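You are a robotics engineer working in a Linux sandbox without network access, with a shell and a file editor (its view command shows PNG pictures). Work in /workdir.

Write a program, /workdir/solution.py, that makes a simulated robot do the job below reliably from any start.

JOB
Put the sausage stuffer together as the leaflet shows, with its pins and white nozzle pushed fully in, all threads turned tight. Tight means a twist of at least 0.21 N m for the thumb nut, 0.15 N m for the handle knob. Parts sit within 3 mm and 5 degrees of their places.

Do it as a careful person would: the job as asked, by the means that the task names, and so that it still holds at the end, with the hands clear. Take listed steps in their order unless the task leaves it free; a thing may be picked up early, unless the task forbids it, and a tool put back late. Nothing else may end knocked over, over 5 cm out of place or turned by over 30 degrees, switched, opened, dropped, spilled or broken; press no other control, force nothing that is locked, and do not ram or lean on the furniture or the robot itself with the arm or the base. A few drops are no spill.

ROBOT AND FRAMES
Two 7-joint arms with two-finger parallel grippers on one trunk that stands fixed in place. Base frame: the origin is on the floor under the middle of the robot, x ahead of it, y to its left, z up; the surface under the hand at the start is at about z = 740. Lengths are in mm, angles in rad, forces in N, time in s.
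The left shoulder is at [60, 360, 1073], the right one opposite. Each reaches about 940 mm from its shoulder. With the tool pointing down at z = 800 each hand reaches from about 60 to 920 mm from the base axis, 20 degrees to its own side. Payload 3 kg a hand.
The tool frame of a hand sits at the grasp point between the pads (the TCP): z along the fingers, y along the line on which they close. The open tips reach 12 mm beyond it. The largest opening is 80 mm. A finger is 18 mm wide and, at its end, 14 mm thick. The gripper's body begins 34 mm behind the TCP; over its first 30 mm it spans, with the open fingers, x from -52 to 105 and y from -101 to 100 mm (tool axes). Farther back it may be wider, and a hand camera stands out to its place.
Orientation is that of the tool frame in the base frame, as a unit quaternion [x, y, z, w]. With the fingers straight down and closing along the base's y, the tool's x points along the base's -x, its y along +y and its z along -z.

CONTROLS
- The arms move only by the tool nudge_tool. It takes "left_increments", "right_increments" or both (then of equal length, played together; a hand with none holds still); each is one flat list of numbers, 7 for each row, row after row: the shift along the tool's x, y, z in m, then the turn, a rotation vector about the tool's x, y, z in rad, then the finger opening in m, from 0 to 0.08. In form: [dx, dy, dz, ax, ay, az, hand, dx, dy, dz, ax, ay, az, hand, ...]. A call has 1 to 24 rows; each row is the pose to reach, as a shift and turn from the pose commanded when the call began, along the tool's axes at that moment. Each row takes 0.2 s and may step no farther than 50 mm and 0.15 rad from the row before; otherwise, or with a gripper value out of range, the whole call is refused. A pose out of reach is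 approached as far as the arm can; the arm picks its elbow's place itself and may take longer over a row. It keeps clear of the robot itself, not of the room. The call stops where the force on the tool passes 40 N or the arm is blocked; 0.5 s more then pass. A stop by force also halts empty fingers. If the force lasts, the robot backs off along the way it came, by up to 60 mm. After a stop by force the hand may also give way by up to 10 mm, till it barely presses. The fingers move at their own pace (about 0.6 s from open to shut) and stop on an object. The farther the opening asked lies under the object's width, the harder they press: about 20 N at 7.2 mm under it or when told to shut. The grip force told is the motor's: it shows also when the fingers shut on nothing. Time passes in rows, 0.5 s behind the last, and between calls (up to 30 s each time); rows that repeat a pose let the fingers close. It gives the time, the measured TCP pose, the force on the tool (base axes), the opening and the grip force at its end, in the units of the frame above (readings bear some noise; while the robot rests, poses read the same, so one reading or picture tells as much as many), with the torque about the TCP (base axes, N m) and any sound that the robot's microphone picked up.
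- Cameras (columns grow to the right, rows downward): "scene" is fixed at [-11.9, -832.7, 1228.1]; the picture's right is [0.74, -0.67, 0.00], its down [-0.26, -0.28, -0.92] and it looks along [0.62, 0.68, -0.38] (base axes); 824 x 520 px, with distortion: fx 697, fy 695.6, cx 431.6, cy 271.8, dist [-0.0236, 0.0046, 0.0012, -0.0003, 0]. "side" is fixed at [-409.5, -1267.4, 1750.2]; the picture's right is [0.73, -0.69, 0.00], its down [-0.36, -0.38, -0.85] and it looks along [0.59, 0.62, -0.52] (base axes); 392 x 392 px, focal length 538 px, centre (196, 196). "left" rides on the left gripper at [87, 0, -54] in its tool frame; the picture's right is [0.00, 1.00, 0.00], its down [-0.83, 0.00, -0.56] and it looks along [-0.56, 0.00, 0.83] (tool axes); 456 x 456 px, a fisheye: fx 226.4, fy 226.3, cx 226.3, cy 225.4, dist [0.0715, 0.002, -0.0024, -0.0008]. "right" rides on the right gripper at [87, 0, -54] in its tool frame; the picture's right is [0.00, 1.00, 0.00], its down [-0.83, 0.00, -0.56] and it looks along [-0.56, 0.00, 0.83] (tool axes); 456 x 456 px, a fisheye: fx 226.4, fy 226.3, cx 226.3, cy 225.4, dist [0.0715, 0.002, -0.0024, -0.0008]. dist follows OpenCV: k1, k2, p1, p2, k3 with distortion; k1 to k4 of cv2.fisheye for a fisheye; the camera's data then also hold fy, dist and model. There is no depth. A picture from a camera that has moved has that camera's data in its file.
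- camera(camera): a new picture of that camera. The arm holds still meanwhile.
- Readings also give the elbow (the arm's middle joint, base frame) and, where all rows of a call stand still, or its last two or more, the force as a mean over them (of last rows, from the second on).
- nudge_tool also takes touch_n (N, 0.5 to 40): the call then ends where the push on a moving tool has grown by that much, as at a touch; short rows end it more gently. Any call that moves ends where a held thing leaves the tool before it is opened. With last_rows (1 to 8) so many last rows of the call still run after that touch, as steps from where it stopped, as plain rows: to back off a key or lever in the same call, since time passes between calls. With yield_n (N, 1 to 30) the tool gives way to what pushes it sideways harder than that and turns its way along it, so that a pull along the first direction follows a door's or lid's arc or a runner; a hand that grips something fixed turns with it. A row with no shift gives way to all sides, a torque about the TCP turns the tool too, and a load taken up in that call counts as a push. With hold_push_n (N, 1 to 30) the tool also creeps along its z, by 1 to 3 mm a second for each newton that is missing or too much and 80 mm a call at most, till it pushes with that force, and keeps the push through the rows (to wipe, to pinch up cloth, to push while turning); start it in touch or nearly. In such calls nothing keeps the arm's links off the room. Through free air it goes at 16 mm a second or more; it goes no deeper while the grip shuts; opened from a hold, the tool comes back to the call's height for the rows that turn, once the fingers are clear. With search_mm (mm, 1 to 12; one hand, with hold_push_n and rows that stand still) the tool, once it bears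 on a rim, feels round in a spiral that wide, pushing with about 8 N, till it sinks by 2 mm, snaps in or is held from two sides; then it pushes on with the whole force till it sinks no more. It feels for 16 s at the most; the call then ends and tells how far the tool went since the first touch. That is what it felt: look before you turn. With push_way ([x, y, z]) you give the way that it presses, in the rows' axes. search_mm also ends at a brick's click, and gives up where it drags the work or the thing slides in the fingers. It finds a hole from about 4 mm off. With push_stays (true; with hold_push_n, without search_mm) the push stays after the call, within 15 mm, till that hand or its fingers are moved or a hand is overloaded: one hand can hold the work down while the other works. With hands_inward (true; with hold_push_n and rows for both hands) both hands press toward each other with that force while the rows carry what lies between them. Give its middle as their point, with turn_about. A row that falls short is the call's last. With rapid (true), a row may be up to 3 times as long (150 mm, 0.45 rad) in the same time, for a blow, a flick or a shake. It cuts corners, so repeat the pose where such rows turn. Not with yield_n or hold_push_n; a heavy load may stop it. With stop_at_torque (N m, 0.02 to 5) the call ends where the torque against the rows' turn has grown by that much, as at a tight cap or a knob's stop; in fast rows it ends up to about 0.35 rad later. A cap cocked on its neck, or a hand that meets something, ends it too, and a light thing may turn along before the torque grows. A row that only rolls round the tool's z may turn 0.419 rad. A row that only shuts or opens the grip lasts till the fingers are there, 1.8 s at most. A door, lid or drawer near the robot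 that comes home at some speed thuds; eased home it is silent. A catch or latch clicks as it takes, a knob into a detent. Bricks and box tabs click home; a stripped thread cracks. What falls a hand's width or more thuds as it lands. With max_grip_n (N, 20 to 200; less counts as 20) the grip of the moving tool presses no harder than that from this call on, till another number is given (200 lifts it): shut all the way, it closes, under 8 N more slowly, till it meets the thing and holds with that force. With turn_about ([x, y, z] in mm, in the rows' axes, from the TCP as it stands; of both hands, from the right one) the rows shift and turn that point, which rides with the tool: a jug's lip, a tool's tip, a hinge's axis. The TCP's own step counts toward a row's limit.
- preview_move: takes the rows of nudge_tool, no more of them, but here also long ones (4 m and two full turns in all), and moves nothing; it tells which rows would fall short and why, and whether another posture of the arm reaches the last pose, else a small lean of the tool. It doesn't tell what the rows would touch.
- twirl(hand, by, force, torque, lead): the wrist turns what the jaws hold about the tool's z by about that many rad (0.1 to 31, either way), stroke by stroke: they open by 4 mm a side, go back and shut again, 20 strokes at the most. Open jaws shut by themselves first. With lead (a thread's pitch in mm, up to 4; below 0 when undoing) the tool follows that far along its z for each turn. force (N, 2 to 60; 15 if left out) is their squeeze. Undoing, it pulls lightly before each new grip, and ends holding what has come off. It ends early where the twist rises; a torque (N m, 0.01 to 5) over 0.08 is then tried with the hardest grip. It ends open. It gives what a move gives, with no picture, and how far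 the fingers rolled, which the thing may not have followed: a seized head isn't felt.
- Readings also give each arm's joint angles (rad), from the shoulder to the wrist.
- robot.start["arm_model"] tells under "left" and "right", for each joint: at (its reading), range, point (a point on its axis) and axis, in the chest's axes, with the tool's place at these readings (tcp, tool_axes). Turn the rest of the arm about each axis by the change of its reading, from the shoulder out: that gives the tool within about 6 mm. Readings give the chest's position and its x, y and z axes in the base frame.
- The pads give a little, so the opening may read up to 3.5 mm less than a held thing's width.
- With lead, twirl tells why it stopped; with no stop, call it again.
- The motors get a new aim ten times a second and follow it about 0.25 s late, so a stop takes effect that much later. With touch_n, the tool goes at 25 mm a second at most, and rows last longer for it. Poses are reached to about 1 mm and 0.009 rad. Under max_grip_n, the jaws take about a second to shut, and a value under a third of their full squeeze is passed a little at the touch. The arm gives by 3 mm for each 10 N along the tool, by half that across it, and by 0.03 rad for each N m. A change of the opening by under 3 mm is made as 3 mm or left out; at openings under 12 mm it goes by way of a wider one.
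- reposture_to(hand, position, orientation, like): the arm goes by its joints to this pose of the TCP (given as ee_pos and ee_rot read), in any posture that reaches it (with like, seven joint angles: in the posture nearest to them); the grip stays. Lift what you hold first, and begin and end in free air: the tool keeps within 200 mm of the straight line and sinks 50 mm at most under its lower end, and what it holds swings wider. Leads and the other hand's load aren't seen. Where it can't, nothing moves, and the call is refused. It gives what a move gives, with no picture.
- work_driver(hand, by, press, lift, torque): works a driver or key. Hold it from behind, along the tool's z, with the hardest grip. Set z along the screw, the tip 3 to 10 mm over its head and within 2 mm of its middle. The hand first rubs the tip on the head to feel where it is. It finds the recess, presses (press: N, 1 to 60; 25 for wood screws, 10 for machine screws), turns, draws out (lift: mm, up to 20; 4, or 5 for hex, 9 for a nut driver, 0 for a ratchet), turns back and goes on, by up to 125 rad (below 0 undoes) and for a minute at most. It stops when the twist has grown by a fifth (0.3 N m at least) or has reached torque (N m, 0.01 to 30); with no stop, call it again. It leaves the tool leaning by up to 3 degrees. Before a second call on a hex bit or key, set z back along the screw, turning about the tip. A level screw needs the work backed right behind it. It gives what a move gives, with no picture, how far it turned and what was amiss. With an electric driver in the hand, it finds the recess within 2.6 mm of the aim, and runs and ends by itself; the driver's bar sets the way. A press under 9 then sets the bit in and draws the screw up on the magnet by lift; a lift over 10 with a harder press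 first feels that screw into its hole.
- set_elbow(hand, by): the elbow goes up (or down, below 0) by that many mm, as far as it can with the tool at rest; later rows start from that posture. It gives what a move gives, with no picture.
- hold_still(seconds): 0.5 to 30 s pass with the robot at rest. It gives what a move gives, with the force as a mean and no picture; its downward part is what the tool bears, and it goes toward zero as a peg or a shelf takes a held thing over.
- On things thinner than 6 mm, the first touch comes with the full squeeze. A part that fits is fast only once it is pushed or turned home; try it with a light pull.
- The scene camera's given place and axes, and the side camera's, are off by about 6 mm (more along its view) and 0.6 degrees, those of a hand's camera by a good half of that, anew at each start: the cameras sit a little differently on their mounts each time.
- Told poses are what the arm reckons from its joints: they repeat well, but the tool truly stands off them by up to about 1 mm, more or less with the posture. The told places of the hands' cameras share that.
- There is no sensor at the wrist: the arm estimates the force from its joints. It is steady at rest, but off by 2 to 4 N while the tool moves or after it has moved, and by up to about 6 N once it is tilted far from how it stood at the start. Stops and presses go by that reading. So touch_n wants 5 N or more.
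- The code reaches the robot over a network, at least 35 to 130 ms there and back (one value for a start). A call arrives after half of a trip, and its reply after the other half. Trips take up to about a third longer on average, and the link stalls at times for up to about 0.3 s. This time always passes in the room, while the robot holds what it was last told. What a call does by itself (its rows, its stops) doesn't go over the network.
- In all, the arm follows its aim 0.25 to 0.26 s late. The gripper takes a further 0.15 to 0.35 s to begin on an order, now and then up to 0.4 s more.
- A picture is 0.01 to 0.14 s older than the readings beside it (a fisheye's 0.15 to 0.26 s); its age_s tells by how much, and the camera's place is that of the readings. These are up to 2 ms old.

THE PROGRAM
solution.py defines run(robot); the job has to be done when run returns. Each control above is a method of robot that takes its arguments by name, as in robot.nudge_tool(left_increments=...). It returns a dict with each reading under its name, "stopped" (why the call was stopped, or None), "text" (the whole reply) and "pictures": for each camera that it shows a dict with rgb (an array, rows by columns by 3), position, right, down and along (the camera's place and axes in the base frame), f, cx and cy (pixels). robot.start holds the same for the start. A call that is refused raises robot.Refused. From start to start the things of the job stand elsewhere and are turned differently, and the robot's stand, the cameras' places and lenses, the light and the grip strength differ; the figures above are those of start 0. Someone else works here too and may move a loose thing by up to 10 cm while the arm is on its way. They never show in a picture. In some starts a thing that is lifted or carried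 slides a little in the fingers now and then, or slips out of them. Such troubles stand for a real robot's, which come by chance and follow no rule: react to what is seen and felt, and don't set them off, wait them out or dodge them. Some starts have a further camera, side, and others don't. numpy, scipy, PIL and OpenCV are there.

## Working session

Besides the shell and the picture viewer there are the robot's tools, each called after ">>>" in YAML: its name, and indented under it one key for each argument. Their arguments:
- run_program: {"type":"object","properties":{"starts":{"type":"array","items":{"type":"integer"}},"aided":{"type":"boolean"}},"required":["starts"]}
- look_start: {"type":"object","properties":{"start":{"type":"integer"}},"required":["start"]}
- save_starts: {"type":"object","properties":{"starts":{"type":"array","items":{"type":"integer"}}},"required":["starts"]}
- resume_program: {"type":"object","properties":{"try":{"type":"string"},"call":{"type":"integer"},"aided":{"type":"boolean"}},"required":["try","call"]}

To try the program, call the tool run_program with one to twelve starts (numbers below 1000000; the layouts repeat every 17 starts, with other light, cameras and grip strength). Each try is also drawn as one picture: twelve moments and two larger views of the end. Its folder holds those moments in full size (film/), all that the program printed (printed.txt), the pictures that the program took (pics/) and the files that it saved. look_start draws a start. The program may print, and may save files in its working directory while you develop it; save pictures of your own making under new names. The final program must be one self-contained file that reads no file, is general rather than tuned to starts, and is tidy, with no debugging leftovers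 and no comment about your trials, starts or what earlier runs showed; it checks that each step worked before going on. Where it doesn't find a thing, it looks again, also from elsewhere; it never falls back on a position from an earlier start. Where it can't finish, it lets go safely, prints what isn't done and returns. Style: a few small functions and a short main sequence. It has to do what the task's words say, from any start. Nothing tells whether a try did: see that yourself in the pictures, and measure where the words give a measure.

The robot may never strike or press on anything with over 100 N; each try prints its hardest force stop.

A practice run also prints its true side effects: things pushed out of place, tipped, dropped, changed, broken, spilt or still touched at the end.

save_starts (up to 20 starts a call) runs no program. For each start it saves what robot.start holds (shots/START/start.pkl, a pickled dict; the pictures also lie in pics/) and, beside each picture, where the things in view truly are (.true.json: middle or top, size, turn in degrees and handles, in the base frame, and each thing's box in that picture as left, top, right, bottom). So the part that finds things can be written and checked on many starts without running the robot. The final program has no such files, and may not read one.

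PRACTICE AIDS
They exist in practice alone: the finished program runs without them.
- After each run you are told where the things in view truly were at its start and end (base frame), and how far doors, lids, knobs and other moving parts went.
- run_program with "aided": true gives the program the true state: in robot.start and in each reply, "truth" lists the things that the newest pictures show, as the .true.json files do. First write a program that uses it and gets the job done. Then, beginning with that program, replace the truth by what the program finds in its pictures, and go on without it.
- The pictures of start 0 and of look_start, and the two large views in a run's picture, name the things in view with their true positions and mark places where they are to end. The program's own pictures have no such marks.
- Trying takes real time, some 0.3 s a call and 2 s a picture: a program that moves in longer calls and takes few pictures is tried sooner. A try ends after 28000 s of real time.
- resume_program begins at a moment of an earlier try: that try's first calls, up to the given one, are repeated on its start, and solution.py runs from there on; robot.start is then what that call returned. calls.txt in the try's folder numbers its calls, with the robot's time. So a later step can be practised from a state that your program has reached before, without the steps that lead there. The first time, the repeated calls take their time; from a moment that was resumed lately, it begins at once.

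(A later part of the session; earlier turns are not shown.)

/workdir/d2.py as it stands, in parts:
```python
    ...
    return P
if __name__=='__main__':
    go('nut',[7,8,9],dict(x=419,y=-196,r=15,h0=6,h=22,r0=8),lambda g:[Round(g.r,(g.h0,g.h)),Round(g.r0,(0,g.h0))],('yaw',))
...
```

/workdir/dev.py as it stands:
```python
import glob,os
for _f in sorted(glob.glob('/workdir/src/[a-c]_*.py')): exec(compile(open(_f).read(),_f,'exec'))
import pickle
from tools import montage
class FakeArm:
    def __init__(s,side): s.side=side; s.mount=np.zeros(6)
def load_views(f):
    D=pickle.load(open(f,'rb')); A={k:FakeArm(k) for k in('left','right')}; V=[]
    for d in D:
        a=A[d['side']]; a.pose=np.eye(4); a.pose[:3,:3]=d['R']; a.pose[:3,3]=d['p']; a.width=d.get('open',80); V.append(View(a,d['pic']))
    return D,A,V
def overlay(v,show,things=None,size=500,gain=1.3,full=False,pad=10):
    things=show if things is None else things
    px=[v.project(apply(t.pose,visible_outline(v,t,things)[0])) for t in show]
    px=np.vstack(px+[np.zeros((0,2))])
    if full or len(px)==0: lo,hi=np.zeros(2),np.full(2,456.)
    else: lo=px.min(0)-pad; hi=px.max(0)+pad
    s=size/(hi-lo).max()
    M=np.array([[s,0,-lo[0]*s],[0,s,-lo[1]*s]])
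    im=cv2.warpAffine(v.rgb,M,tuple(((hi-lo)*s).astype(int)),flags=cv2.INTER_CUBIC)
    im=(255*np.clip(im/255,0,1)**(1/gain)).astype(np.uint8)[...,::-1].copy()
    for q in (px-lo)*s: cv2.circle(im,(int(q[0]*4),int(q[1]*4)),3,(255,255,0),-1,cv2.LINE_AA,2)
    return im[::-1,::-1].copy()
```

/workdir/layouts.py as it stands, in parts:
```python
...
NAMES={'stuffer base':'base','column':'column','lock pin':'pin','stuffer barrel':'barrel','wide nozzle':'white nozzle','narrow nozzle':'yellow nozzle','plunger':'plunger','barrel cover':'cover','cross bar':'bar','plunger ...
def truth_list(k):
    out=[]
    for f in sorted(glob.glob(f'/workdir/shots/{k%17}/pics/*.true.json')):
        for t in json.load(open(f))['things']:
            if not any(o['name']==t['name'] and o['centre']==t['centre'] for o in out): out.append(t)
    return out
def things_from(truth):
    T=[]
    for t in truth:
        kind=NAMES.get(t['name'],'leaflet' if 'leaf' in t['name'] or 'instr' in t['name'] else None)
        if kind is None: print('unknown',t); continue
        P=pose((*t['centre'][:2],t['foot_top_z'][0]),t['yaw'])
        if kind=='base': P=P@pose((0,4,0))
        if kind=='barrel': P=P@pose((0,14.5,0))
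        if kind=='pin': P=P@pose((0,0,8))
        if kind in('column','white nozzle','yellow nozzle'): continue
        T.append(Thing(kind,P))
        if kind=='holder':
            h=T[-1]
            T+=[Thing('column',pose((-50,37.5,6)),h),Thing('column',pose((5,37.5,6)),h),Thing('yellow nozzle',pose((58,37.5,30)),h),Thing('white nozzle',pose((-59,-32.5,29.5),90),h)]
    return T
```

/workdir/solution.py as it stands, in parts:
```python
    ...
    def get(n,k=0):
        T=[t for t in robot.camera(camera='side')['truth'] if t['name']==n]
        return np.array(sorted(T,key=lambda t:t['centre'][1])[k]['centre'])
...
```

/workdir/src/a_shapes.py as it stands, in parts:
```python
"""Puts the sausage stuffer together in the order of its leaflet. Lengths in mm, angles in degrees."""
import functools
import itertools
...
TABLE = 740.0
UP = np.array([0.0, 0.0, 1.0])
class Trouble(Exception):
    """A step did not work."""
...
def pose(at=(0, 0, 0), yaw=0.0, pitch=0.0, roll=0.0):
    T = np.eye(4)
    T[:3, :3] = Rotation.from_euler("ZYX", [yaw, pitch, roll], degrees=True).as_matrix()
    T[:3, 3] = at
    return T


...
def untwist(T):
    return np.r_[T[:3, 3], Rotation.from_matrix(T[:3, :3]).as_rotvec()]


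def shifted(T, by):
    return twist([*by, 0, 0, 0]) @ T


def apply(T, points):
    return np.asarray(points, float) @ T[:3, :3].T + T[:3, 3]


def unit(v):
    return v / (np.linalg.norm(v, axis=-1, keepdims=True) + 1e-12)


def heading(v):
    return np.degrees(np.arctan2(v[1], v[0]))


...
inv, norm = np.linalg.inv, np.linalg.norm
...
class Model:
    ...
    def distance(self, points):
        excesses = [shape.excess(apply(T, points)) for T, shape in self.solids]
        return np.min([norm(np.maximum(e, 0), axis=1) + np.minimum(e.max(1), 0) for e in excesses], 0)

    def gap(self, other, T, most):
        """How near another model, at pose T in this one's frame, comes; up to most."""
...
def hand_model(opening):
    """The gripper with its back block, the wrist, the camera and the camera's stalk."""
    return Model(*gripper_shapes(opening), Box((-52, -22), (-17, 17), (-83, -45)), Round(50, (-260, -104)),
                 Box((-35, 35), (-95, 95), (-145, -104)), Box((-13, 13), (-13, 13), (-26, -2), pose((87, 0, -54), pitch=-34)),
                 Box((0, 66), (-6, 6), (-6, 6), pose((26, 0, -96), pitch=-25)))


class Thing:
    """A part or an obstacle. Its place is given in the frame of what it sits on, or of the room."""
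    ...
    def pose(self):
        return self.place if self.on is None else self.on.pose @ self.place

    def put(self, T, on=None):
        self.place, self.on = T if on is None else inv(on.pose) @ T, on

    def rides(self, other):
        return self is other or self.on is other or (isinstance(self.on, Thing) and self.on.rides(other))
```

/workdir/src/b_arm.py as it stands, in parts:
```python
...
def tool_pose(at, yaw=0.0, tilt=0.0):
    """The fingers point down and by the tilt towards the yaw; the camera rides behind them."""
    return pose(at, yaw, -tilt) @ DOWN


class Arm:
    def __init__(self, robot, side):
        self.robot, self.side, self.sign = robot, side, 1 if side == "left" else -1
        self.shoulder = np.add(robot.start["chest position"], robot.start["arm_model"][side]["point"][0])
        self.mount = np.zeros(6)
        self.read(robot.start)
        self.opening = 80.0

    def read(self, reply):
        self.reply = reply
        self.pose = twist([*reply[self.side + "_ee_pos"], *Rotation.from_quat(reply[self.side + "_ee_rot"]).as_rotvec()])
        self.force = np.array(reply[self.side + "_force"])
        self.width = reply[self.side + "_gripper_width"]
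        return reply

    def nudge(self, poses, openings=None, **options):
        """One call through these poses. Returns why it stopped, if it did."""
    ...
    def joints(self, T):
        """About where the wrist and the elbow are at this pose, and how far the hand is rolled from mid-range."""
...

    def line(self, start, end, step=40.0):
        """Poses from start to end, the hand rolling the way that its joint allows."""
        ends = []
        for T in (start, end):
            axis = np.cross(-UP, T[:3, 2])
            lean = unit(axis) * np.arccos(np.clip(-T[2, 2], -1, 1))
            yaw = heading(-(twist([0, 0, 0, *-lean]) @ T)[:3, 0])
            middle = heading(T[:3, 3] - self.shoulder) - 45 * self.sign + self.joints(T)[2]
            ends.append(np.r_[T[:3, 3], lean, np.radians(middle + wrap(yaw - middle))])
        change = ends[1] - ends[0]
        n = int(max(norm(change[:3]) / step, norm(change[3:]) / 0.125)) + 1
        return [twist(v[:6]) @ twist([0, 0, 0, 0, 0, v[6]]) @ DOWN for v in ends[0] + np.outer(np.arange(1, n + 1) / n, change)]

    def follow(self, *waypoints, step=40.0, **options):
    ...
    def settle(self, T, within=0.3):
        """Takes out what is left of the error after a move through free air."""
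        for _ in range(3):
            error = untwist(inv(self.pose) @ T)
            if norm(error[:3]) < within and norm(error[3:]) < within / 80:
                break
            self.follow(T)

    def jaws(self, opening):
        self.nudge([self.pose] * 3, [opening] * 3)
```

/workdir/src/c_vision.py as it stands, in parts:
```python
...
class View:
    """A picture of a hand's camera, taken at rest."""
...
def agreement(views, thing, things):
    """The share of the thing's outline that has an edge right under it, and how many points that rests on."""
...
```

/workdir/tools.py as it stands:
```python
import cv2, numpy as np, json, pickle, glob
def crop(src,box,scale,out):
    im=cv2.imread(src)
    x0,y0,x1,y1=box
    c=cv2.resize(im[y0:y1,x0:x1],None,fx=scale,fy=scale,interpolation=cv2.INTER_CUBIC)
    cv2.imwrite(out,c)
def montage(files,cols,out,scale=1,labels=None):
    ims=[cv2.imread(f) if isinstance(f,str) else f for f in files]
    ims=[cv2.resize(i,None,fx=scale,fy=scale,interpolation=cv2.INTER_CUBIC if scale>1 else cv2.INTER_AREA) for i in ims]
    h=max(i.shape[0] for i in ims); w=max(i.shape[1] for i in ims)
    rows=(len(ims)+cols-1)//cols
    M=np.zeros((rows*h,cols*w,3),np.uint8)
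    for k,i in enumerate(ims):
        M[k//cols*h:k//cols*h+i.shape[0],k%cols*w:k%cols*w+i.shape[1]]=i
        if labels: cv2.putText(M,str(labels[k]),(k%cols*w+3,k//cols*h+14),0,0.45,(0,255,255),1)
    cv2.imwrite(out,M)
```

```bash
cd /workdir && cat > src/d_bench.py <<'E'


# ---------------------------------------------------------------- getting about

class Bench:
    """The arms, and what is known of the things on the table."""

    def __init__(self, robot):
        self.robot, self.things = robot, []
        self.arms = [Arm(robot, side) for side in ("right", "left")]

    def all(self, kind):
        return [t for t in self.things if t.kind == kind]

    @property
    def base(self):
        return self.all("base")[0]

    def load(self, arm):
        return [t for t in self.things if t.rides(arm)]

    def room(self, arm, T, opening, ignore=(), most=30.0):
        """How far the arm at pose T, with its load, stays from the table and the things on it."""
        load = self.load(arm)
        bodies = [(hand_model(round(opening)), T)] + [(t.model, T @ inv(arm.pose) @ t.pose) for t in load if t not in ignore]
        wrist, elbow, _ = arm.joints(T)
        forearm = wrist + np.outer(np.linspace(0, 1, 9), elbow - wrist)
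        for thing in self.things:
            if thing not in load and thing not in ignore:
                back = inv(thing.pose)
                most = min(most, thing.model.distance(apply(back, forearm)).min() - 75)
                for model, P in bodies:
                    most = thing.model.gap(model, back @ P, most)
        above = min(apply(P, model.cloud)[:, 2].min() for model, P in bodies) - TABLE
        return min(most, 3 * above, forearm[:, 2].min() - 90 - TABLE)

    def route(self, arm, goal):
        """Waypoints to the goal: straight if that is free, else over the things."""
        ends = (arm.pose, goal)
        rooms = [self.room(arm, T, arm.opening) - 2 for T in ends]
        for height in (0, *range(int(min(T[2, 3] for T in ends)) + 40, 1300, 40)):
            way = [arm.within_reach(shifted(T, UP * (height - T[2, 3]))) for T in ends if T[2, 3] < height]
            way = [*way, goal]
            poses = [T for a, b in zip((arm.pose, *way), way) for T in arm.line(a, b, 25)]
            if all(arm.strain(T) < 1.05 and self.room(arm, T, arm.opening) >= min(
                    22, *(room + 0.15 * norm(T[:2, 3] - end[:2, 3]) for room, end in zip(rooms, ends))) for T in poses):
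                return way
        raise Trouble("no free way for the %s arm" % arm.side)

    def travel(self, arm, goal):
        stopped = arm.follow(*self.route(arm, goal), step=25 if self.load(arm) else 40)
        if stopped:
            raise Trouble("the %s arm was stopped: %s" % (arm.side, stopped))

    def park(self, arm):
        goal = tool_pose((400, 480 * arm.sign, 1100))
        if norm(arm.pose[:3, 3] - goal[:3, 3]) > 20:
            self.travel(arm, goal)

    def look(self, arm):
        arm.read(self.robot.hold_still(seconds=0.6))
        return View(arm, self.robot.camera(camera=arm.side)["pictures"][arm.side])
E
python - <<'E'
s=open('/workdir/src/b_arm.py').read()
s=s.replace('''    def line(self''','''    def within_reach(self, T):
        """The pose, drawn towards the shoulder if it is too far off."""
        while norm(self.joints(T)[0] - self.shoulder) > 695 and norm(T[:2, 3] - self.shoulder[:2]) > 300:
            T = shifted(T, 10 * unit((self.shoulder - T[:3, 3]) * [1, 1, 0]))
        return T

    def line(self''')
open('/workdir/src/b_arm.py','w').write(s)
E
cat > src/e_grips.py <<'E'


# ---------------------------------------------------------------- how parts are held and where they go

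Grip = collections.namedtuple("Grip", "tool width opening cost")
Seat = collections.namedtuple("Seat", "kind place way stroke")
FRONT = np.array([0.0, -1.0, 0.0])
SEATS = [
    Seat("yellow nozzle", pose((67.4, 50, 14)), UP, 31),
    *(Seat("column", pose((x, 0, 14)), UP, 42) for x in (-88, 88)),
    *(Seat("pin", pose((x, -8.8, 40)), FRONT, 33.5) for x in (-88, 88)),
    Seat("barrel", pose((0, 0, 14)), UP, 20),
    Seat("white nozzle", pose((0, -47, 38.5)), FRONT, 25),
    Seat("plunger", pose((0, 0, 18)), UP, 111),
    Seat("cover", pose((0, 0, 121)), UP, 117),
    Seat("bar", pose((0, 0, 164)), UP, 74),
    *(Seat("nut", pose((x, 0, 176)), UP, 14) for x in (-88, 88)),
    Seat("handle", pose((0, 0, 208)), UP, 30),
    Seat("knob", pose((0, 0, 224)), UP, 14),
]


def grips(at, yaws, tilts, width, spare=24):
    """Ways to hold a part, in its own frame; the first tilt is the best."""
    return [Grip(tool_pose(at, yaw, tilt), width, min(width + spare, 80), abs(tilt - tilts[0]) / 8) for yaw in yaws for tilt in tilts]


GRIPS = {
    "yellow nozzle": grips((0, 0, 86), [0], (0, -20, 20), 14.5) + grips((0, 0, 75), [0], (40, -40), 16),
    "column": grips((0, 0, 145), [0], (0, 15, -15), 14) + grips((0, 0, 145), [90], (0, 15, -15), 20),
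    "pin": grips((0, -23, 8), [90], (22,), 17),
    "barrel": [g for a in range(0, 360, 15) for g in grips(apply(pose(yaw=a), (0, 41.5, 101)), (a, a + 180), (0, 15), 3, 27)],
    "white nozzle": grips((0, -45, 1), [90], (22, 32), 21.5),
    "plunger": grips((0, 0, 188), [0], (0, -20), 14),
    "cover": grips((0, 0, 28), [0], (-50, -46, -54), 30),
    "bar": grips((13, 0, 14.5), [0], (-35, -30), 32) + grips((38, 0, 13.5), [0], (0,), 32),
    "nut": grips((0, 0, 17), [0], (0,), 31),
    "handle": grips((0, 0, 14), [0], (0,), 26),
    "knob": grips((0, 0, 18), [0], (0,), 28),
}
SPINS = {"column": 180, "pin": 360, "barrel": 360, "white nozzle": 360, "bar": 180, "handle": 180}


def spins(kind):
    return [pose(yaw=yaw) for yaw in range(0, 360, SPINS.get(kind, 15))]


def discomfort(bench, arm, poses, opening, ignore):
    """The cost of going through these poses; infinite where the arm would not reach or would touch something."""
    strain = max(arm.strain(T) for T in poses)
    if strain >= 1:
        return np.inf
    room = min(bench.room(arm, T, opening, ignore, 20) for T in poses)
    return np.inf if room < 3 else 6 * strain ** 2 + 40 / room


def easiest(bench, arm, kind, grip, place, lift, ignore):
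    """The best spin of a part at a place for this grip, and its cost."""
    options = [(discomfort(bench, arm, [shifted(place @ S @ grip.tool, k * lift) for k in (0, 0.5, 1)], grip.opening, ignore), place @ S)
               for S in spins(kind)]
    return min(options, key=lambda option: option[0])
E
sed -i 's/^import functools/import collections\nimport functools/' src/a_shapes.py
sed -i 's/\[a-c\]_/[a-e]_/' dev.py
cat > feas.py <<'E'
exec(open('/workdir/dev.py').read()); exec(open('/workdir/layouts.py').read())
import time,sys
class FR: pass
def bench_for(k):
    r=FR(); r.start=pickle.load(open(f'/workdir/shots/{k}/start.pkl','rb'))
    b=Bench(r); b.things=things_from(truth_list(k)); return b
if __name__=='__main__':
  for k in map(int,sys.argv[1:]):
    b=bench_for(k); t0=time.time()
    print('start',k,'base',b.base.pose[:2,3].round(),round(heading(b.base.pose[:,0])))
    for seat in SEATS:
        c=[t for t in b.all(seat.kind) if t.on is not b.base]
        if not c: print('  missing',seat.kind); continue
        part=c[0]; s='  %-14s'%seat.kind
        for arm in b.arms:
            G=GRIPS[seat.kind]
            pk=np.array([easiest(b,arm,seat.kind,g,part.pose,UP*50,[part])[0] for g in G])
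            pl=np.array([easiest(b,arm,seat.kind,g,b.base.pose@seat.place,b.base.pose[:3,:3]@seat.way*(seat.stroke+10),[part])[0] for g in G])
            tot=pk+pl+[g.cost for g in G]
            s+=' | %s pick %5.1f place %5.1f both %5.1f g%-2d'%(arm.side[0],pk.min(),pl.min(),tot.min(),tot.argmin())
        print(s)
        part.put(b.base.pose@seat.place,b.base)
    print(time.time()-t0)
E
python feas.py 0
```

```text
start 0 base [ 640. -150.] -90
  yellow nozzle  | r pick   2.0 place   2.0 both   4.0 g3  | l pick   2.0 place   4.5 both   8.0 g3 
  column         | r pick   inf place   2.0 both   inf g0  | l pick   2.2 place   2.0 both   5.7 g0 
  column         | r pick   4.3 place   2.0 both   8.2 g1  | l pick   2.0 place   inf both   inf g0 
  pin            | r pick   inf place   inf both   inf g0  | l pick   inf place   inf both   inf g0 
  pin            | r pick   inf place   inf both   inf g0  | l pick   inf place   inf both   inf g0 
  barrel         | r pick   2.0 place   2.0 both   4.0 g2  | l pick   inf place   2.2 both   inf g0 
  white nozzle   | r pick  11.2 place   3.4 both  14.6 g0  | l pick  15.6 place   3.4 both  19.0 g0 
  plunger        | r pick   2.0 place   2.0 both   4.0 g0  | l pick   inf place   2.8 both   inf g0 
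  cover          | r pick   2.0 place   7.1 both   9.4 g0  | l pick   6.8 place   7.1 both  14.3 g0 
  bar            | r pick  14.4 place  10.0 both  25.2 g2  | l pick   8.9 place   inf both   inf g0 
  nut            | r pick   2.7 place   4.1 both   6.8 g0  | l pick   2.7 place   3.9 both   6.5 g0 
  nut            | r pick   inf place   3.2 both   inf g0  | l pick   inf place   inf both   inf g0 
  handle         | r pick   6.7 place   2.2 both   8.9 g0  | l pick   6.7 place   7.1 both  13.8 g0 
  knob           | r pick   2.2 place   2.8 both   5.0 g0  | l pick   2.4 place   7.8 both  10.2 g0 
5.272137880325317
```

```bash
cd /workdir && cat > t3.py <<'E'
exec(open('/workdir/feas.py').read().split("if __name__")[0])
b=bench_for(0)
for part in b.all('pin'):
  g=GRIPS['pin'][0]
  for arm in b.arms:
    T=part.pose@g.tool
    print(arm.side,T[:3,3].round(),heading(part.pose[:,1]),arm.strain(T),arm.joints(T)[2],b.room(arm,T,g.opening,[part]),[(t.kind,round(t.model.gap(hand_model(41),inv(t.pose)@T,20),1)) for t in b.things if t.model.gap(hand_model(41),inv(t.pose)@T,20)<20])
E
python t3.py
```

```text
right [ 515. -201.  756.] -87.00000000000001 1.319352676961887 -162.77410707847548 -3.5977633179193305 [('base', np.float64(-3.6)), ('pin', np.float64(12.2)), ('knob', np.float64(9.4))]
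left [ 515. -201.  756.] -87.00000000000001 0 -0.13648828899252408 -3.5977633179193305 [('base', np.float64(-3.6)), ('pin', np.float64(12.2)), ('knob', np.float64(9.4))]
right [446.  12. 756.] -120.00000000000001 0.97569855224516 149.0279420898064 0.8873027046405397 [('pin', np.float64(12.2)), ('handle', np.float64(8.3)), ('nut', np.float64(0.9))]
left [446.  12. 756.] -120.00000000000001 0 -47.06607459707271 0.8873027046405397 [('pin', np.float64(12.2)), ('handle', np.float64(8.3)), ('nut', np.float64(0.9))]
```

```bash
cd /workdir && cat > exp.py <<'E'
# dev harness for aided physics experiments
import glob,os,pickle,time
for _f in sorted(glob.glob('/workdir/src/[a-e]_*.py')): exec(compile(open(_f).read(),_f,'exec'))
exec(open('/workdir/layouts.py').read())
np.set_printoptions(precision=2,suppress=True,linewidth=200)
FLAT=(6,6,0,0,0,4); HELD=(2,0.3,3,0.3,2,0.3)
VIEWS=[]
class Counting:
    def __init__(s,r): s.r=r; s.start=r.start; s.n=0; s.Refused=r.Refused; s.verbose=False
    def __getattr__(s,k):
        f=getattr(s.r,k)
        def g(**kw):
            s.n+=1; r=f(**kw); s.last=r
            if r.get('truth'): s.truth=r['truth']
            if s.verbose: print('   <%d %s %s> %s'%(s.n,k,{a:b for a,b in kw.items() if 'incr' not in a},brief(r)))
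            return r
        return g
def brief(r):
    L=[l for l in r['text'].split('\n') if not any(l.startswith(p) for p in('left_','right_','chest','clock','truth'))]
    return ' | '.join(L)[:400]
def save(b,name):
    idx=lambda o: None if o is None else (o.side if isinstance(o,Arm) else b.things.index(o))
    pickle.dump(dict(n=b.robot.n,things=[(t.kind,t.place,idx(t.on)) for t in b.things],arms=[(a.mount,a.opening) for a in b.arms]),open(f'/workdir/st/{name}.pkl' if False else f'{name}.pkl','wb'))
    print('== saved',name,'at call',b.robot.n,'clock',b.robot.last.get('clock'))
def restore(robot,f):
    s=pickle.load(open(f,'rb')); R=Counting(robot); R.n=s['n']
    if 'arm_model' not in R.start: R.start['arm_model']=pickle.load(open('/workdir/shots/0/start.pkl','rb'))['arm_model']
    b=Bench(R); b.things=[Thing(k,p) for k,p,_ in s['things']]
    for t,(_,_,o) in zip(b.things,s['things']): t.on=None if o is None else (b.things[o] if isinstance(o,int) else b.arms[o=='left'])
    for a,(m,o) in zip(b.arms,s['arms']): a.mount,a.opening=m,o
    return b
def look(b,arm,tag,show):
    v=b.look(arm); v.tag=tag; VIEWS.append(v); return v
def snap(b,v,show,name):
    exec(open('/workdir/dev.py').read().split('def overlay')[1].join(['def overlay','']),globals())
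    cv2.imwrite(f'o_{len(VIEWS):03d}_{name.replace(" ","_")}.png',overlay(v,show,b.things,size=640,full=True))
def cam_pose(target,dist,yaw,tilt):
    T=tool_pose((0,0,0),yaw,tilt); return shifted(T,np.array(target)-apply(T,np.array([87,0,-54])+dist*np.array([-.562,0,.827])))
def calibrate(b,arm):
    b.park(b.arms[arm.sign<0]); V=[]; c=b.base.pose[:3,3]+[0,0,20]
    az=heading(c-arm.shoulder)
    for d,yaw,tilt in[(260,0,-25),(230,0,10),(230,50,0),(240,100,0),(260,-50,-10),(260,-95,-10),(200,0,-25),(260,-30,20)]:
        T=cam_pose(c,d,az-arm.sign*yaw,tilt)
        if arm.strain(T)<0.95 and b.room(arm,T,80)>20:
            b.travel(arm,T); V.append(look(b,arm,'cal',[]))
    fit(V,{b.base:FLAT},b.things,(10,7,4,3,2,1.5,1.2,1.2),[arm])
    print(arm.side,len(V),'mount',arm.mount[:3],np.degrees(arm.mount[3:]),agreement(V,b.base,b.things),b.base.pose[:3,3])
def xyz(T): return np.r_[T[:3,3],np.degrees(untwist(T)[3:])]
def plan(b,seat,short=0):
    best=(np.inf,)
    for part in b.all(seat.kind):
        if part.on is b.base: continue
        for arm in b.arms:
            for g in GRIPS[seat.kind]:
                c1,P=easiest(b,arm,seat.kind,g,part.pose,UP*50,[part])
                if c1>=best[0]: continue
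                w=b.base.pose[:3,:3]@seat.way
                c2,Q=easiest(b,arm,seat.kind,g,shifted(b.base.pose@seat.place,w*short),w*(seat.stroke+10-short),[part])
                if c1+c2+g.cost<best[0]: best=(c1+c2+g.cost,arm,part,g,P,inv(b.base.pose)@shifted(Q,-w*short))
    return best
def pick(b,arm,part,g,P,lift=50):
    part.put(P,part.on); b.park(b.arms[arm.sign<0]); arm.opening=g.opening
    b.travel(arm,shifted(P@g.tool,UP*50))
    v=look(b,arm,'pick',[]); root=part.on or part
    fit([v],{root:FLAT},b.things,(8,5,3,2,1.5,1.2))
    if part.on: fit([v],{part:(1,1,.5,.5,.5,2 if part.kind in SPINS else 0)},b.things,(2,1.5,1.2))
    print(' pick',part.kind,arm.side,'moved',xyz(inv(P)@part.pose),'agree',agreement([v],part,b.things)); snap(b,v,[part],'pick'+part.kind)
    if part.kind not in SPINS: part.put(pose(part.pose[:3,3],heading(P[:,0])),part.on)
    G=part.pose@g.tool
    s=arm.follow(shifted(G,UP*25)); s=arm.follow(G,touch_n=8); print('  down',s,xyz(inv(G)@arm.pose))
    arm.jaws(0); print('  width',arm.width,arm.reply[arm.side+'_gripper_force'],'F',arm.force,xyz(inv(G)@arm.pose))
    part.put(part.pose,arm); arm.opening=0
    f0=np.array(b.robot.hold_still(seconds=0.5)[arm.side+'_force'])
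    s=arm.follow(shifted(G,UP*lift),step=12); r=arm.read(b.robot.hold_still(seconds=0.5)); print('  lifted',s,arm.width,'F',arm.force,'M',r[arm.side+'_moment'])
def tool_at(b,part,seat,local,left):
    return shifted(b.base.pose@local,b.base.pose[:3,:3]@seat.way*left)@inv(part.place)
def left_of(b,part,seat): return (apply(inv(b.base.pose),part.pose[:3,3])-seat.place[:3,3])
def align(b,arm,part,seat,local,n=2):
    b.travel(arm,tool_at(b,part,seat,local,seat.stroke+12))
    for k in range(n):
        v=look(b,arm,'align',[]); p0,b0=part.place,b.base.pose
        fit([v],{part:HELD,b.base:FLAT if k==0 else(1,1,0,0,0,.5)},b.things,(6,4,3,2,1.5,1.2))
        print('  align inhand',xyz(part.place@inv(p0)),'base',xyz(inv(b0)@b.base.pose),'agree',np.array(agreement([v],part,b.things)),np.array(agreement([v],b.base,b.things)))
        snap(b,v,[t for t in b.things if t is part or t.rides(b.base)],'align'+part.kind)
        arm.settle(tool_at(b,part,seat,local,seat.stroke+5))
def push(b,arm,part,seat,local,left=-2,touch=7):
    s=arm.follow(tool_at(b,part,seat,local,left),step=10,touch_n=touch); print('  push',s,'left',left_of(b,part,seat),'F',arm.force); return s
def search(b,arm,part,seat,force=10,mm=4):
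    w=arm.pose[:3,:3].T@b.base.pose[:3,:3]@-seat.way
    s=arm.nudge([arm.pose]*2,hold_push_n=force,search_mm=mm,push_way=[float(x) for x in w]); print('  search',s,'left',left_of(b,part,seat),'F',arm.force,brief(arm.reply))
def release(b,arm,part,seat,g,back=UP*45):
    part.put(b.base.pose@seat.place,b.base) if back is not None else None
    arm.jaws(g.opening); s=arm.follow(shifted(arm.pose,back),step=20)
    v=look(b,arm,'check',[]); fit([v],{b.base:FLAT},b.things); p0=part.place
    fit([v],{part:(1.5,1.5,3,1,1,2)},b.things); print('  check',s,xyz(inv(p0)@part.place),np.array(agreement([v],part,b.things)))
    snap(b,v,[t for t in b.things if t.rides(b.base)],'check'+part.kind); part.place=p0
    truth(b,part.kind)
def truth(b,kind):
    for t in b.robot.truth:
        if NAMES.get(t['name'])in(kind,'base'): print('    true',t['name'],apply(inv(b.base.pose),t['centre']),t['yaw'],t['tilt'],t['foot_top_z'],{k:v for k,v in t.items() if k not in('name','centre','size','yaw','tilt','foot_top_z','box')})
def simple(b,k):
    seat=SEATS[k]; c,arm,part,g,P,local=plan(b,seat); print('STEP',k,seat.kind,arm.side,c,GRIPS[seat.kind].index(g) if False else '',g.width)
    pick(b,arm,part,g,P); align(b,arm,part,seat,local)
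    push(b,arm,part,seat,local)
    if left_of(b,part,seat)@seat.way>2: search(b,arm,part,seat)
    release(b,arm,part,seat,g); save(b,f's{k}')
E
python - <<'E'
s=open('/workdir/src/d_bench.py').read()
s=s.replace('''        load = self.load(arm)
        bodies = [(hand_model(round(opening)), T)]''','''        load = self.load(arm)
        bodies = [(hand_model(round(arm.width if load else opening)), T)]''')
open('/workdir/src/d_bench.py','w').write(s)
s=open('/workdir/src/e_grips.py').read()
s=s.replace('grips((0, -23, 8), [90], (22,), 17)','grips((0, -23, 7), [90], (12,), 17)')
open('/workdir/src/e_grips.py','w').write(s)
E
cat > solution.py <<'E'
exec(open('/workdir/exp.py').read())
def run(robot):
    b=Bench(Counting(robot)); b.things=things_from(truth_list(16))
    for arm in b.arms[::-1]: calibrate(b,arm)
    save(b,'cal')
    for k in (0,1,2): simple(b,k)
E
python feas.py 16 1 6 8 | cut -c1-120
```

```text
start 16 base [645. -36.] -91
  yellow nozzle  | r pick   2.0 place   2.0 both   4.0 g3  | l pick   2.0 place   2.0 both   6.8 g3 
  column         | r pick   7.0 place   2.0 both  10.9 g1  | l pick   2.0 place   2.0 both   4.9 g0 
  column         | r pick   3.7 place   2.0 both   7.6 g1  | l pick   2.0 place   2.6 both   6.5 g4 
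  pin            | r pick   inf place   inf both   inf g0  | l pick   inf place   inf both   inf g0 
  pin            | r pick   inf place   inf both   inf g0  | l pick   inf place   inf both   inf g0 
  barrel         | r pick   2.0 place   2.0 both   4.0 g48 | l pick   inf place   2.0 both   inf g0 
  white nozzle   | r pick  10.8 place   3.4 both  14.2 g0  | l pick   inf place   3.4 both   inf g0 
  plunger        | r pick   2.0 place   2.0 both   4.1 g0  | l pick   inf place   2.0 both   inf g0 
  cover          | r pick   2.4 place   7.1 both   9.9 g0  | l pick   2.8 place   7.1 both  10.3 g0 
  bar            | r pick   inf place  11.0 both   inf g0  | l pick   8.9 place  12.4 both  21.2 g2 
  nut            | r pick   2.7 place   4.8 both   7.4 g0  | l pick   inf place   3.2 both   inf g0 
  nut            | r pick   2.7 place   3.2 both   5.9 g0  | l pick   2.7 place   7.1 both   9.8 g0 
  handle         | r pick   6.8 place   2.2 both   9.0 g0  | l pick   6.7 place   2.8 both   9.4 g0 
  knob           | r pick   2.2 place   2.8 both   5.0 g0  | l pick   2.2 place   3.4 both   5.6 g0 
5.507891893386841
start 1 base [ 676. -140.] -88
  yellow nozzle  | r pick   6.3 place   2.0 both   8.3 g3  | l pick   6.1 place   6.2 both  14.9 g3 
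  column         | r pick   inf place   2.0 both   inf g0  | l pick   2.0 place   2.1 both   6.2 g1 
  column         | r pick   inf place   2.0 both   inf g0  | l pick   2.0 place   inf both   inf g0 
  pin            | r pick   inf place   inf both   inf g0  | l pick   inf place   inf both   inf g0 
  pin            | r pick  14.1 place   inf both   inf g0  | l pick   9.6 place   inf both   inf g0 
  barrel         | r pick   2.0 place   2.0 both   4.1 g2  | l pick   inf place   2.9 both   inf g0 
  white nozzle   | r pick  15.7 place   3.4 both  19.1 g0  | l pick   inf place   3.4 both   inf g0 
  plunger        | r pick   2.0 place   2.0 both   5.9 g0  | l pick   inf place   3.9 both   inf g0 
  cover          | r pick   2.0 place   7.1 both   9.4 g0  | l pick   inf place   7.1 both   inf g0 
  bar            | r pick   inf place  10.3 both   inf g0  | l pick   8.9 place   inf both   inf g0 
  nut            | r pick   2.7 place   4.1 both   6.8 g0  | l pick   2.7 place   4.9 both   7.5 g0 
  nut            | r pick   2.7 place   3.2 both   5.9 g0  | l pick   inf place   inf both   inf g0 
  handle         | r pick   7.1 place   2.2 both   9.3 g0  | l pick   6.7 place   inf both   inf g0 
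  knob           | r pick   2.2 place   2.8 both   5.0 g0  | l pick   inf place   inf both   inf g0 
3.9462826251983643
start 6 base [713. -75.] -86
  yellow nozzle  | r pick   inf place   2.0 both   inf g0  | l pick   5.4 place   5.3 both  10.7 g3 
  column         | r pick   inf place   2.1 both   inf g0  | l pick   6.1 place   2.0 both  10.0 g0 
  column         | r pick   inf place   2.0 both   inf g0  | l pick   3.3 place   inf both   inf g0 
  pin            | r pick   9.6 place   inf both   inf g0  | l pick   inf place   inf both   inf g0 
  pin            | r pick   inf place   inf both   inf g0  | l pick   inf place   inf both   inf g0 
  barrel         | r pick   2.2 place   2.0 both   5.0 g44 | l pick   inf place   2.5 both   inf g0 
  white nozzle   | r pick   inf place   3.4 both   inf g0  | l pick   inf place   3.4 both   inf g0 
  plunger        | r pick   2.0 place   2.0 both   5.6 g0  | l pick   inf place   3.4 both   inf g0 
  cover          | r pick   2.0 place   7.1 both   9.4 g0  | l pick   inf place   7.1 both   inf g0 
  bar            | r pick   inf place  12.3 both   inf g0  | l pick   8.9 place   inf both   inf g0 
  nut            | r pick   2.7 place   6.3 both   9.0 g0  | l pick   2.7 place   4.6 both   7.3 g0 
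  nut            | r pick   2.7 place   3.2 both   5.9 g0  | l pick   inf place   inf both   inf g0 
  handle         | r pick   7.6 place   3.0 both  10.6 g0  | l pick   6.7 place   inf both   inf g0 
  knob           | r pick   inf place   3.6 both   inf g0  | l pick   inf place   inf both   inf g0 
3.6051976680755615
start 8 base [ 779. -161.] -88
  yellow nozzle  | r pick   6.7 place   2.7 both  12.3 g2  | l pick   2.2 place   inf both   inf g0 
  column         | r pick   inf place   2.8 both   inf g0  | l pick   2.0 place   inf both   inf g0 
  column         | r pick   inf place   2.0 both   inf g0  | l pick   2.0 place   inf both   inf g0 
  pin            | r pick   9.6 place   inf both   inf g0  | l pick   inf place   inf both   inf g0 
  pin            | r pick   inf place   inf both   inf g0  | l pick   inf place   inf both   inf g0 
  barrel         | r pick   2.0 place   2.0 both   4.5 g48 | l pick   inf place   inf both   inf g0 
  white nozzle   | r pick  16.2 place   3.4 both  19.5 g0  | l pick   inf place   inf both   inf g0 
  plunger        | r pick   2.0 place   2.3 both   6.8 g1  | l pick   2.0 place   inf both   inf g0 
  cover          | r pick   2.0 place   7.1 both   9.5 g0  | l pick   inf place  12.0 both   inf g0 
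  bar            | r pick   inf place  14.1 both   inf g0  | l pick   8.9 place   inf both   inf g0 
  nut            | r pick   2.7 place   8.2 both  10.9 g0  | l pick   inf place   inf both   inf g0 
  nut            | r pick   2.7 place   4.4 both   7.1 g0  | l pick   2.9 place   inf both   inf g0 
  handle         | r pick   6.9 place   4.9 both  11.8 g0  | l pick   6.7 place   inf both   inf g0 
  knob           | r pick   6.4 place   5.5 both  11.9 g0  | l pick   inf place   inf both   inf g0 
3.5902299880981445
```

>>> run_program:
  starts: [16]
  aided: true

```text
start 16: the program ran to its end; ended at 203 s after 125 calls; force stops 0; side effects: none; picture: runs/008_start16/film.png
truly, at the start (base frame, mm): stuffer base middle [641.0, -36.0, 768.0], turned -91.0 degrees; column middle [620.0, 245.0, 834.0], turned -95.0 degrees; lock pin middle [531.0, -205.0, 748.0], turned 172.0 degrees; column middle [616.0, 190.0, 834.0], turned -95.0 degrees; lock pin middle [659.0, -223.0, 748.0], turned -116.0 degrees; stuffer barrel middle [746.0, -371.0, 797.0], turned -173.0 degrees; wide nozzle middle [547.0, 203.0, 770.0], turned -76.0 degrees; plunger middle [464.0, -474.0, 850.0], turned -43.0 degrees; barrel cover middle [476.0, -19.0, 754.0], turned 178.0 degrees; cross bar middle [718.0, 263.0, 746.0], turned 94.0 degrees; plunger handle middle [445.0, 218.0, 748.0], turned 180.0 degrees; narrow nozzle middle [611.0, 138.0, 827.0], turned -95.0 degrees; thumb nut middle [592.0, -260.0, 751.0], turned -159.0 degrees; thumb nut middle [449.0, 145.0, 751.0], turned 111.0 degrees; handle knob middle [455.0, -146.0, 752.0], turned 165.0 degrees; parts holder middle [579.0, 198.0, 767.0], turned -95.0 degrees
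truly, at the end (base frame, mm): stuffer base middle [641.0, -36.0, 768.0], turned -91.0 degrees; column middle [644.0, -124.0, 844.0], turned -91.0 degrees; lock pin middle [531.0, -205.0, 748.0], turned 172.0 degrees; column middle [666.0, -39.0, 784.0], turned 66.0 degrees; lock pin middle [659.0, -223.0, 748.0], turned -116.0 degrees; stuffer barrel middle [746.0, -371.0, 797.0], turned -173.0 degrees; wide nozzle middle [546.0, 203.0, 770.0], turned -76.0 degrees; plunger middle [464.0, -474.0, 850.0], turned -43.0 degrees; barrel cover middle [476.0, -19.0, 754.0], turned 178.0 degrees; cross bar middle [718.0, 263.0, 746.0], turned 94.0 degrees; plunger handle middle [445.0, 218.0, 748.0], turned 180.0 degrees; narrow nozzle middle [694.0, -102.0, 813.0], turned 178.0 degrees; thumb nut middle [592.0, -260.0, 751.0], turned -159.0 degrees; thumb nut middle [449.0, 145.0, 751.0], turned 111.0 degrees; handle knob middle [455.0, -146.0, 752.0], turned 165.0 degrees; leaflet middle [912.0, 35.0, 873.0], turned -90.0 degrees
 align inhand [-1.1  -0.42 -0.14 -0.04 -0.21 -0.05] base [ 0.66 -3.5   0.    0.    0.    0.95] agree [  0.9 493. ] [  0.69 864.  ]
  align inhand [-0.03 -0.41 -0.09 -0.02  0.01  0.05] base [-0.18 -0.32  0.    0.    0.   -0.06] agree [  0.91 490.  ] [  0.67 798.  ]
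  push stopped in row 2 (left hand): the force on the tool changed by as much as was asked; the commanded pose now lies on the row's line, as far along as the tool got left [-0.53 -0.69 41.62] F [-0.6  0.   1.1]
  search None left [ 0.79  1.55 40.82] F [ 0.3 -1.4  4.2] left joints allow a turn about the tool's z of: [2.618, -3.665] | the left tool went since the first touch: [0.4, -0.1, -0.9]
  check None [-0.04  1.23 -0.15  0.92 -0.17 -1.82] [  0.61 262.  ]
    true stuffer base [-1.07 -3.64 28.  ] -91.0 0 [740.0, 796.0] {}
    true column [-282.02  -25.27   94.  ] -95.0 0 [746.0, 922.0] {}
    true column [-1.07 -2.64 63.  ] 89.0 92 [789.0, 817.0] {}
== saved s1 at call 98 clock None
STEP 2 column left 6.531888670256258  20
 pick column left moved [ 0.77  0.65 -0.05 -0.1  -0.26 -0.18] agree (np.float64(0.6685371041757645), 284)
  down None [-0.45 -0.29 -0.04  0.02  0.06  0.05]
  width 20.0 25.4 F [0.8 1.3 0. ] [-0.47 -0.19 -0.14 -0.1   0.06  0.06]
  lifted None 20.0 F [-0.4  1.1 -1.1] M [0.14, 0.01, 0.04]
  align inhand [-0.14 -1.29 -0.6  -0.05 -0.48 -0.08] base [ 0.91 -1.82  0.    0.    0.   -0.08] agree [  0.84 381.  ] [   0.69 1163.  ]
  align inhand [-0.57 -0.1   0.07  0.05  0.02 -0.07] base [-0.27 -0.1   0.    0.    0.    0.06] agree [  0.86 378.  ] [   0.68 1174.  ]
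  push stopped in row 2 (left hand): the force on the tool changed by as much as was asked; the commanded pose now lies on the row's line, as far along as the tool got left [-0.08 -0.76 44.83] F [-0.1  1.8 -3.1]
  search stopped in row 2 (left hand): it sank and bears again, or is held from two sides; the commanded pose is now the measured one left [-0.36  0.03 -0.37] F [-0.7  1.2  0.2] left joints allow a turn about the tool's z of: [4.712, -1.745] | the left tool went since the first touch: [0.1, -0.1, -7.7] | stopped in row 2 (left hand): it sank and bears again, or is held from two sides; the commanded pose is now the measured one
  check None [ 0.01  0.75  0.4  -0.23 -0.02 -0.26] [  0.72 266.  ]
    true stuffer base [-1.64 -2.02 28.  ] -91.0 0 [740.0, 796.0] {}
    true column [ 86.35   1.25 104.  ] -91.0 0 [756.0, 932.0] {}
    true column [ 1.28 22.99 44.  ] 66.0 78 [755.0, 812.0] {}
== saved s2 at call 125 clock None
```

```bash
cd /workdir && head -32 runs/008_start16/printed.txt | cut -c1-330; ls runs/008_start16; python -c "
from tools import *
import glob
f=sorted(glob.glob('runs/008_start16/o_*'))
montage(f[:8],4,'v/a.png',0.75,[x[-24:] for x in f[:8]])"
```

```text
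left 6 mount [5.63 0.58 6.33] [-0.11  0.76 -0.27] (np.float64(0.7310397556575376), 8201) [644.3  -36.81 740.  ]
right 8 mount [4.92 2.36 1.53] [-0.21 -0.24  0.46] (np.float64(0.6568711269723854), 10860) [646.16 -36.03 740.  ]
== saved cal at call 46 clock None
STEP 0 yellow nozzle right 4.0  16
 pick yellow nozzle right moved [ 1.99 -1.43  0.7  -0.09 -0.11  0.38] agree (np.float64(0.5651661105722021), 486)
  down None [-0.08  0.17  0.07 -0.12 -0.31 -0.18]
  width 16.5 26.1 F [-1.4 -0.5 -0.2] [-0.11  0.08  0.1  -0.15  0.23 -0.03]
  lifted None 16.5 F [-1.1 -1.3  0.5] M [-0.02, -0.12, -0.02]
  align inhand [ 0.68  1.25 -0.82 -0.14 -0.01  0.12] base [ 0.23  1.59  0.    0.    0.   -0.23] agree [  0.63 402.  ] [   0.59 1085.  ]
  align inhand [ 0.34  0.   -0.73 -0.02 -0.26  0.02] base [ 0.19  0.21  0.    0.    0.   -0.07] agree [  0.68 402.  ] [   0.56 1041.  ]
  push stopped in row 4 (right hand): the force on the tool changed by as much as was asked; the commanded pose now lies on the row's line, as far along as the tool got left [-0.95 -0.01  4.45] F [-1.7  2.   1.3]
  search None left [-0.61 -0.15  4.44] F [-0.2 -3.   8.9] right joints allow a turn about the tool's z of: [1.745, -5.585] | the right tool went since the first touch: [0.0, -0.3, 0.0]
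  check None [-1.84  0.37 -0.67  0.14 -0.15 -0.  ] [  0.33 443.  ]
    true stuffer base [-0.45 -7.23 28.  ] -91.0 0 [740.0, 796.0] {}
    true narrow nozzle [64.53 47.02 73.  ] 178.0 0 [756.0, 871.0] {}
== saved s0 at call 71 clock None
STEP 1 column left 4.0  14
 pick column left moved [ 2.39 -2.47 -0.02 -0.01 -0.1   0.16] agree (np.float64(0.6920392615585533), 298)
  down None [ 0.   -0.11  0.18  0.06 -0.15  0.49]
  width 14.0 26.0 F [-1.5  1.6 -1.5] [-0.1  -0.1   0.08 -0.02 -0.23  0.49]
  lifted None 14.0 F [-0.5  1.1 -0.9] M [-0.03, 0.13, 0.0]
  align inhand [-1.1  -0.42 -0.14 -0.04 -0.21 -0.05] base [ 0.66 -3.5   0.    0.    0.    0.95] agree [  0.9 493. ] [  0.69 864.  ]
  align inhand [-0.03 -0.41 -0.09 -0.02  0.01  0.05] base [-0.18 -0.32  0.    0.    0.   -0.06] agree [  0.91 490.  ] [  0.67 798.  ]
  push stopped in row 2 (left hand): the force on the tool changed by as much as was asked; the commanded pose now lies on the row's line, as far along as the tool got left [-0.53 -0.69 41.62] F [-0.6  0.   1.1]
  search None left [ 0.79  1.55 40.82] F [ 0.3 -1.4  4.2] left joints allow a turn about the tool's z of: [2.618, -3.665] | the left tool went since the first touch: [0.4, -0.1, -0.9]
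  check None [-0.04  1.23 -0.15  0.92 -0.17 -1.82] [  0.61 262.  ]
    true stuffer base [-1.07 -3.64 28.  ] -91.0 0 [740.0, 796.0] {}
    true column [-282.02  -25.27   94.  ] -95.0 0 [746.0, 922.0] {}
    true column [-1.07 -2.64 63.  ] 89.0 92 [789.0, 817.0] {}
== saved s1 at call 98 clock None
STEP 2 column left 6.531888670256258  20
 pick column left moved [ 0.77  0.65 -0.05 -0.1  -0.26 -0.18] agree (np.float64(0.6685371041757645), 284)
cal.pkl
calls.txt
film
film.png
o_015_pickyellow_nozzle.png
o_016_alignyellow_nozzle.png
o_017_alignyellow_nozzle.png
o_018_checkyellow_nozzle.png
o_019_pickcolumn.png
o_020_aligncolumn.png
o_021_aligncolumn.png
o_022_checkcolumn.png
o_023_pickcolumn.png
o_024_aligncolumn.png
o_025_aligncolumn.png
o_026_checkcolumn.png
pics
printed.txt
s0.pkl
s1.pkl
s2.pkl
solution.py
```

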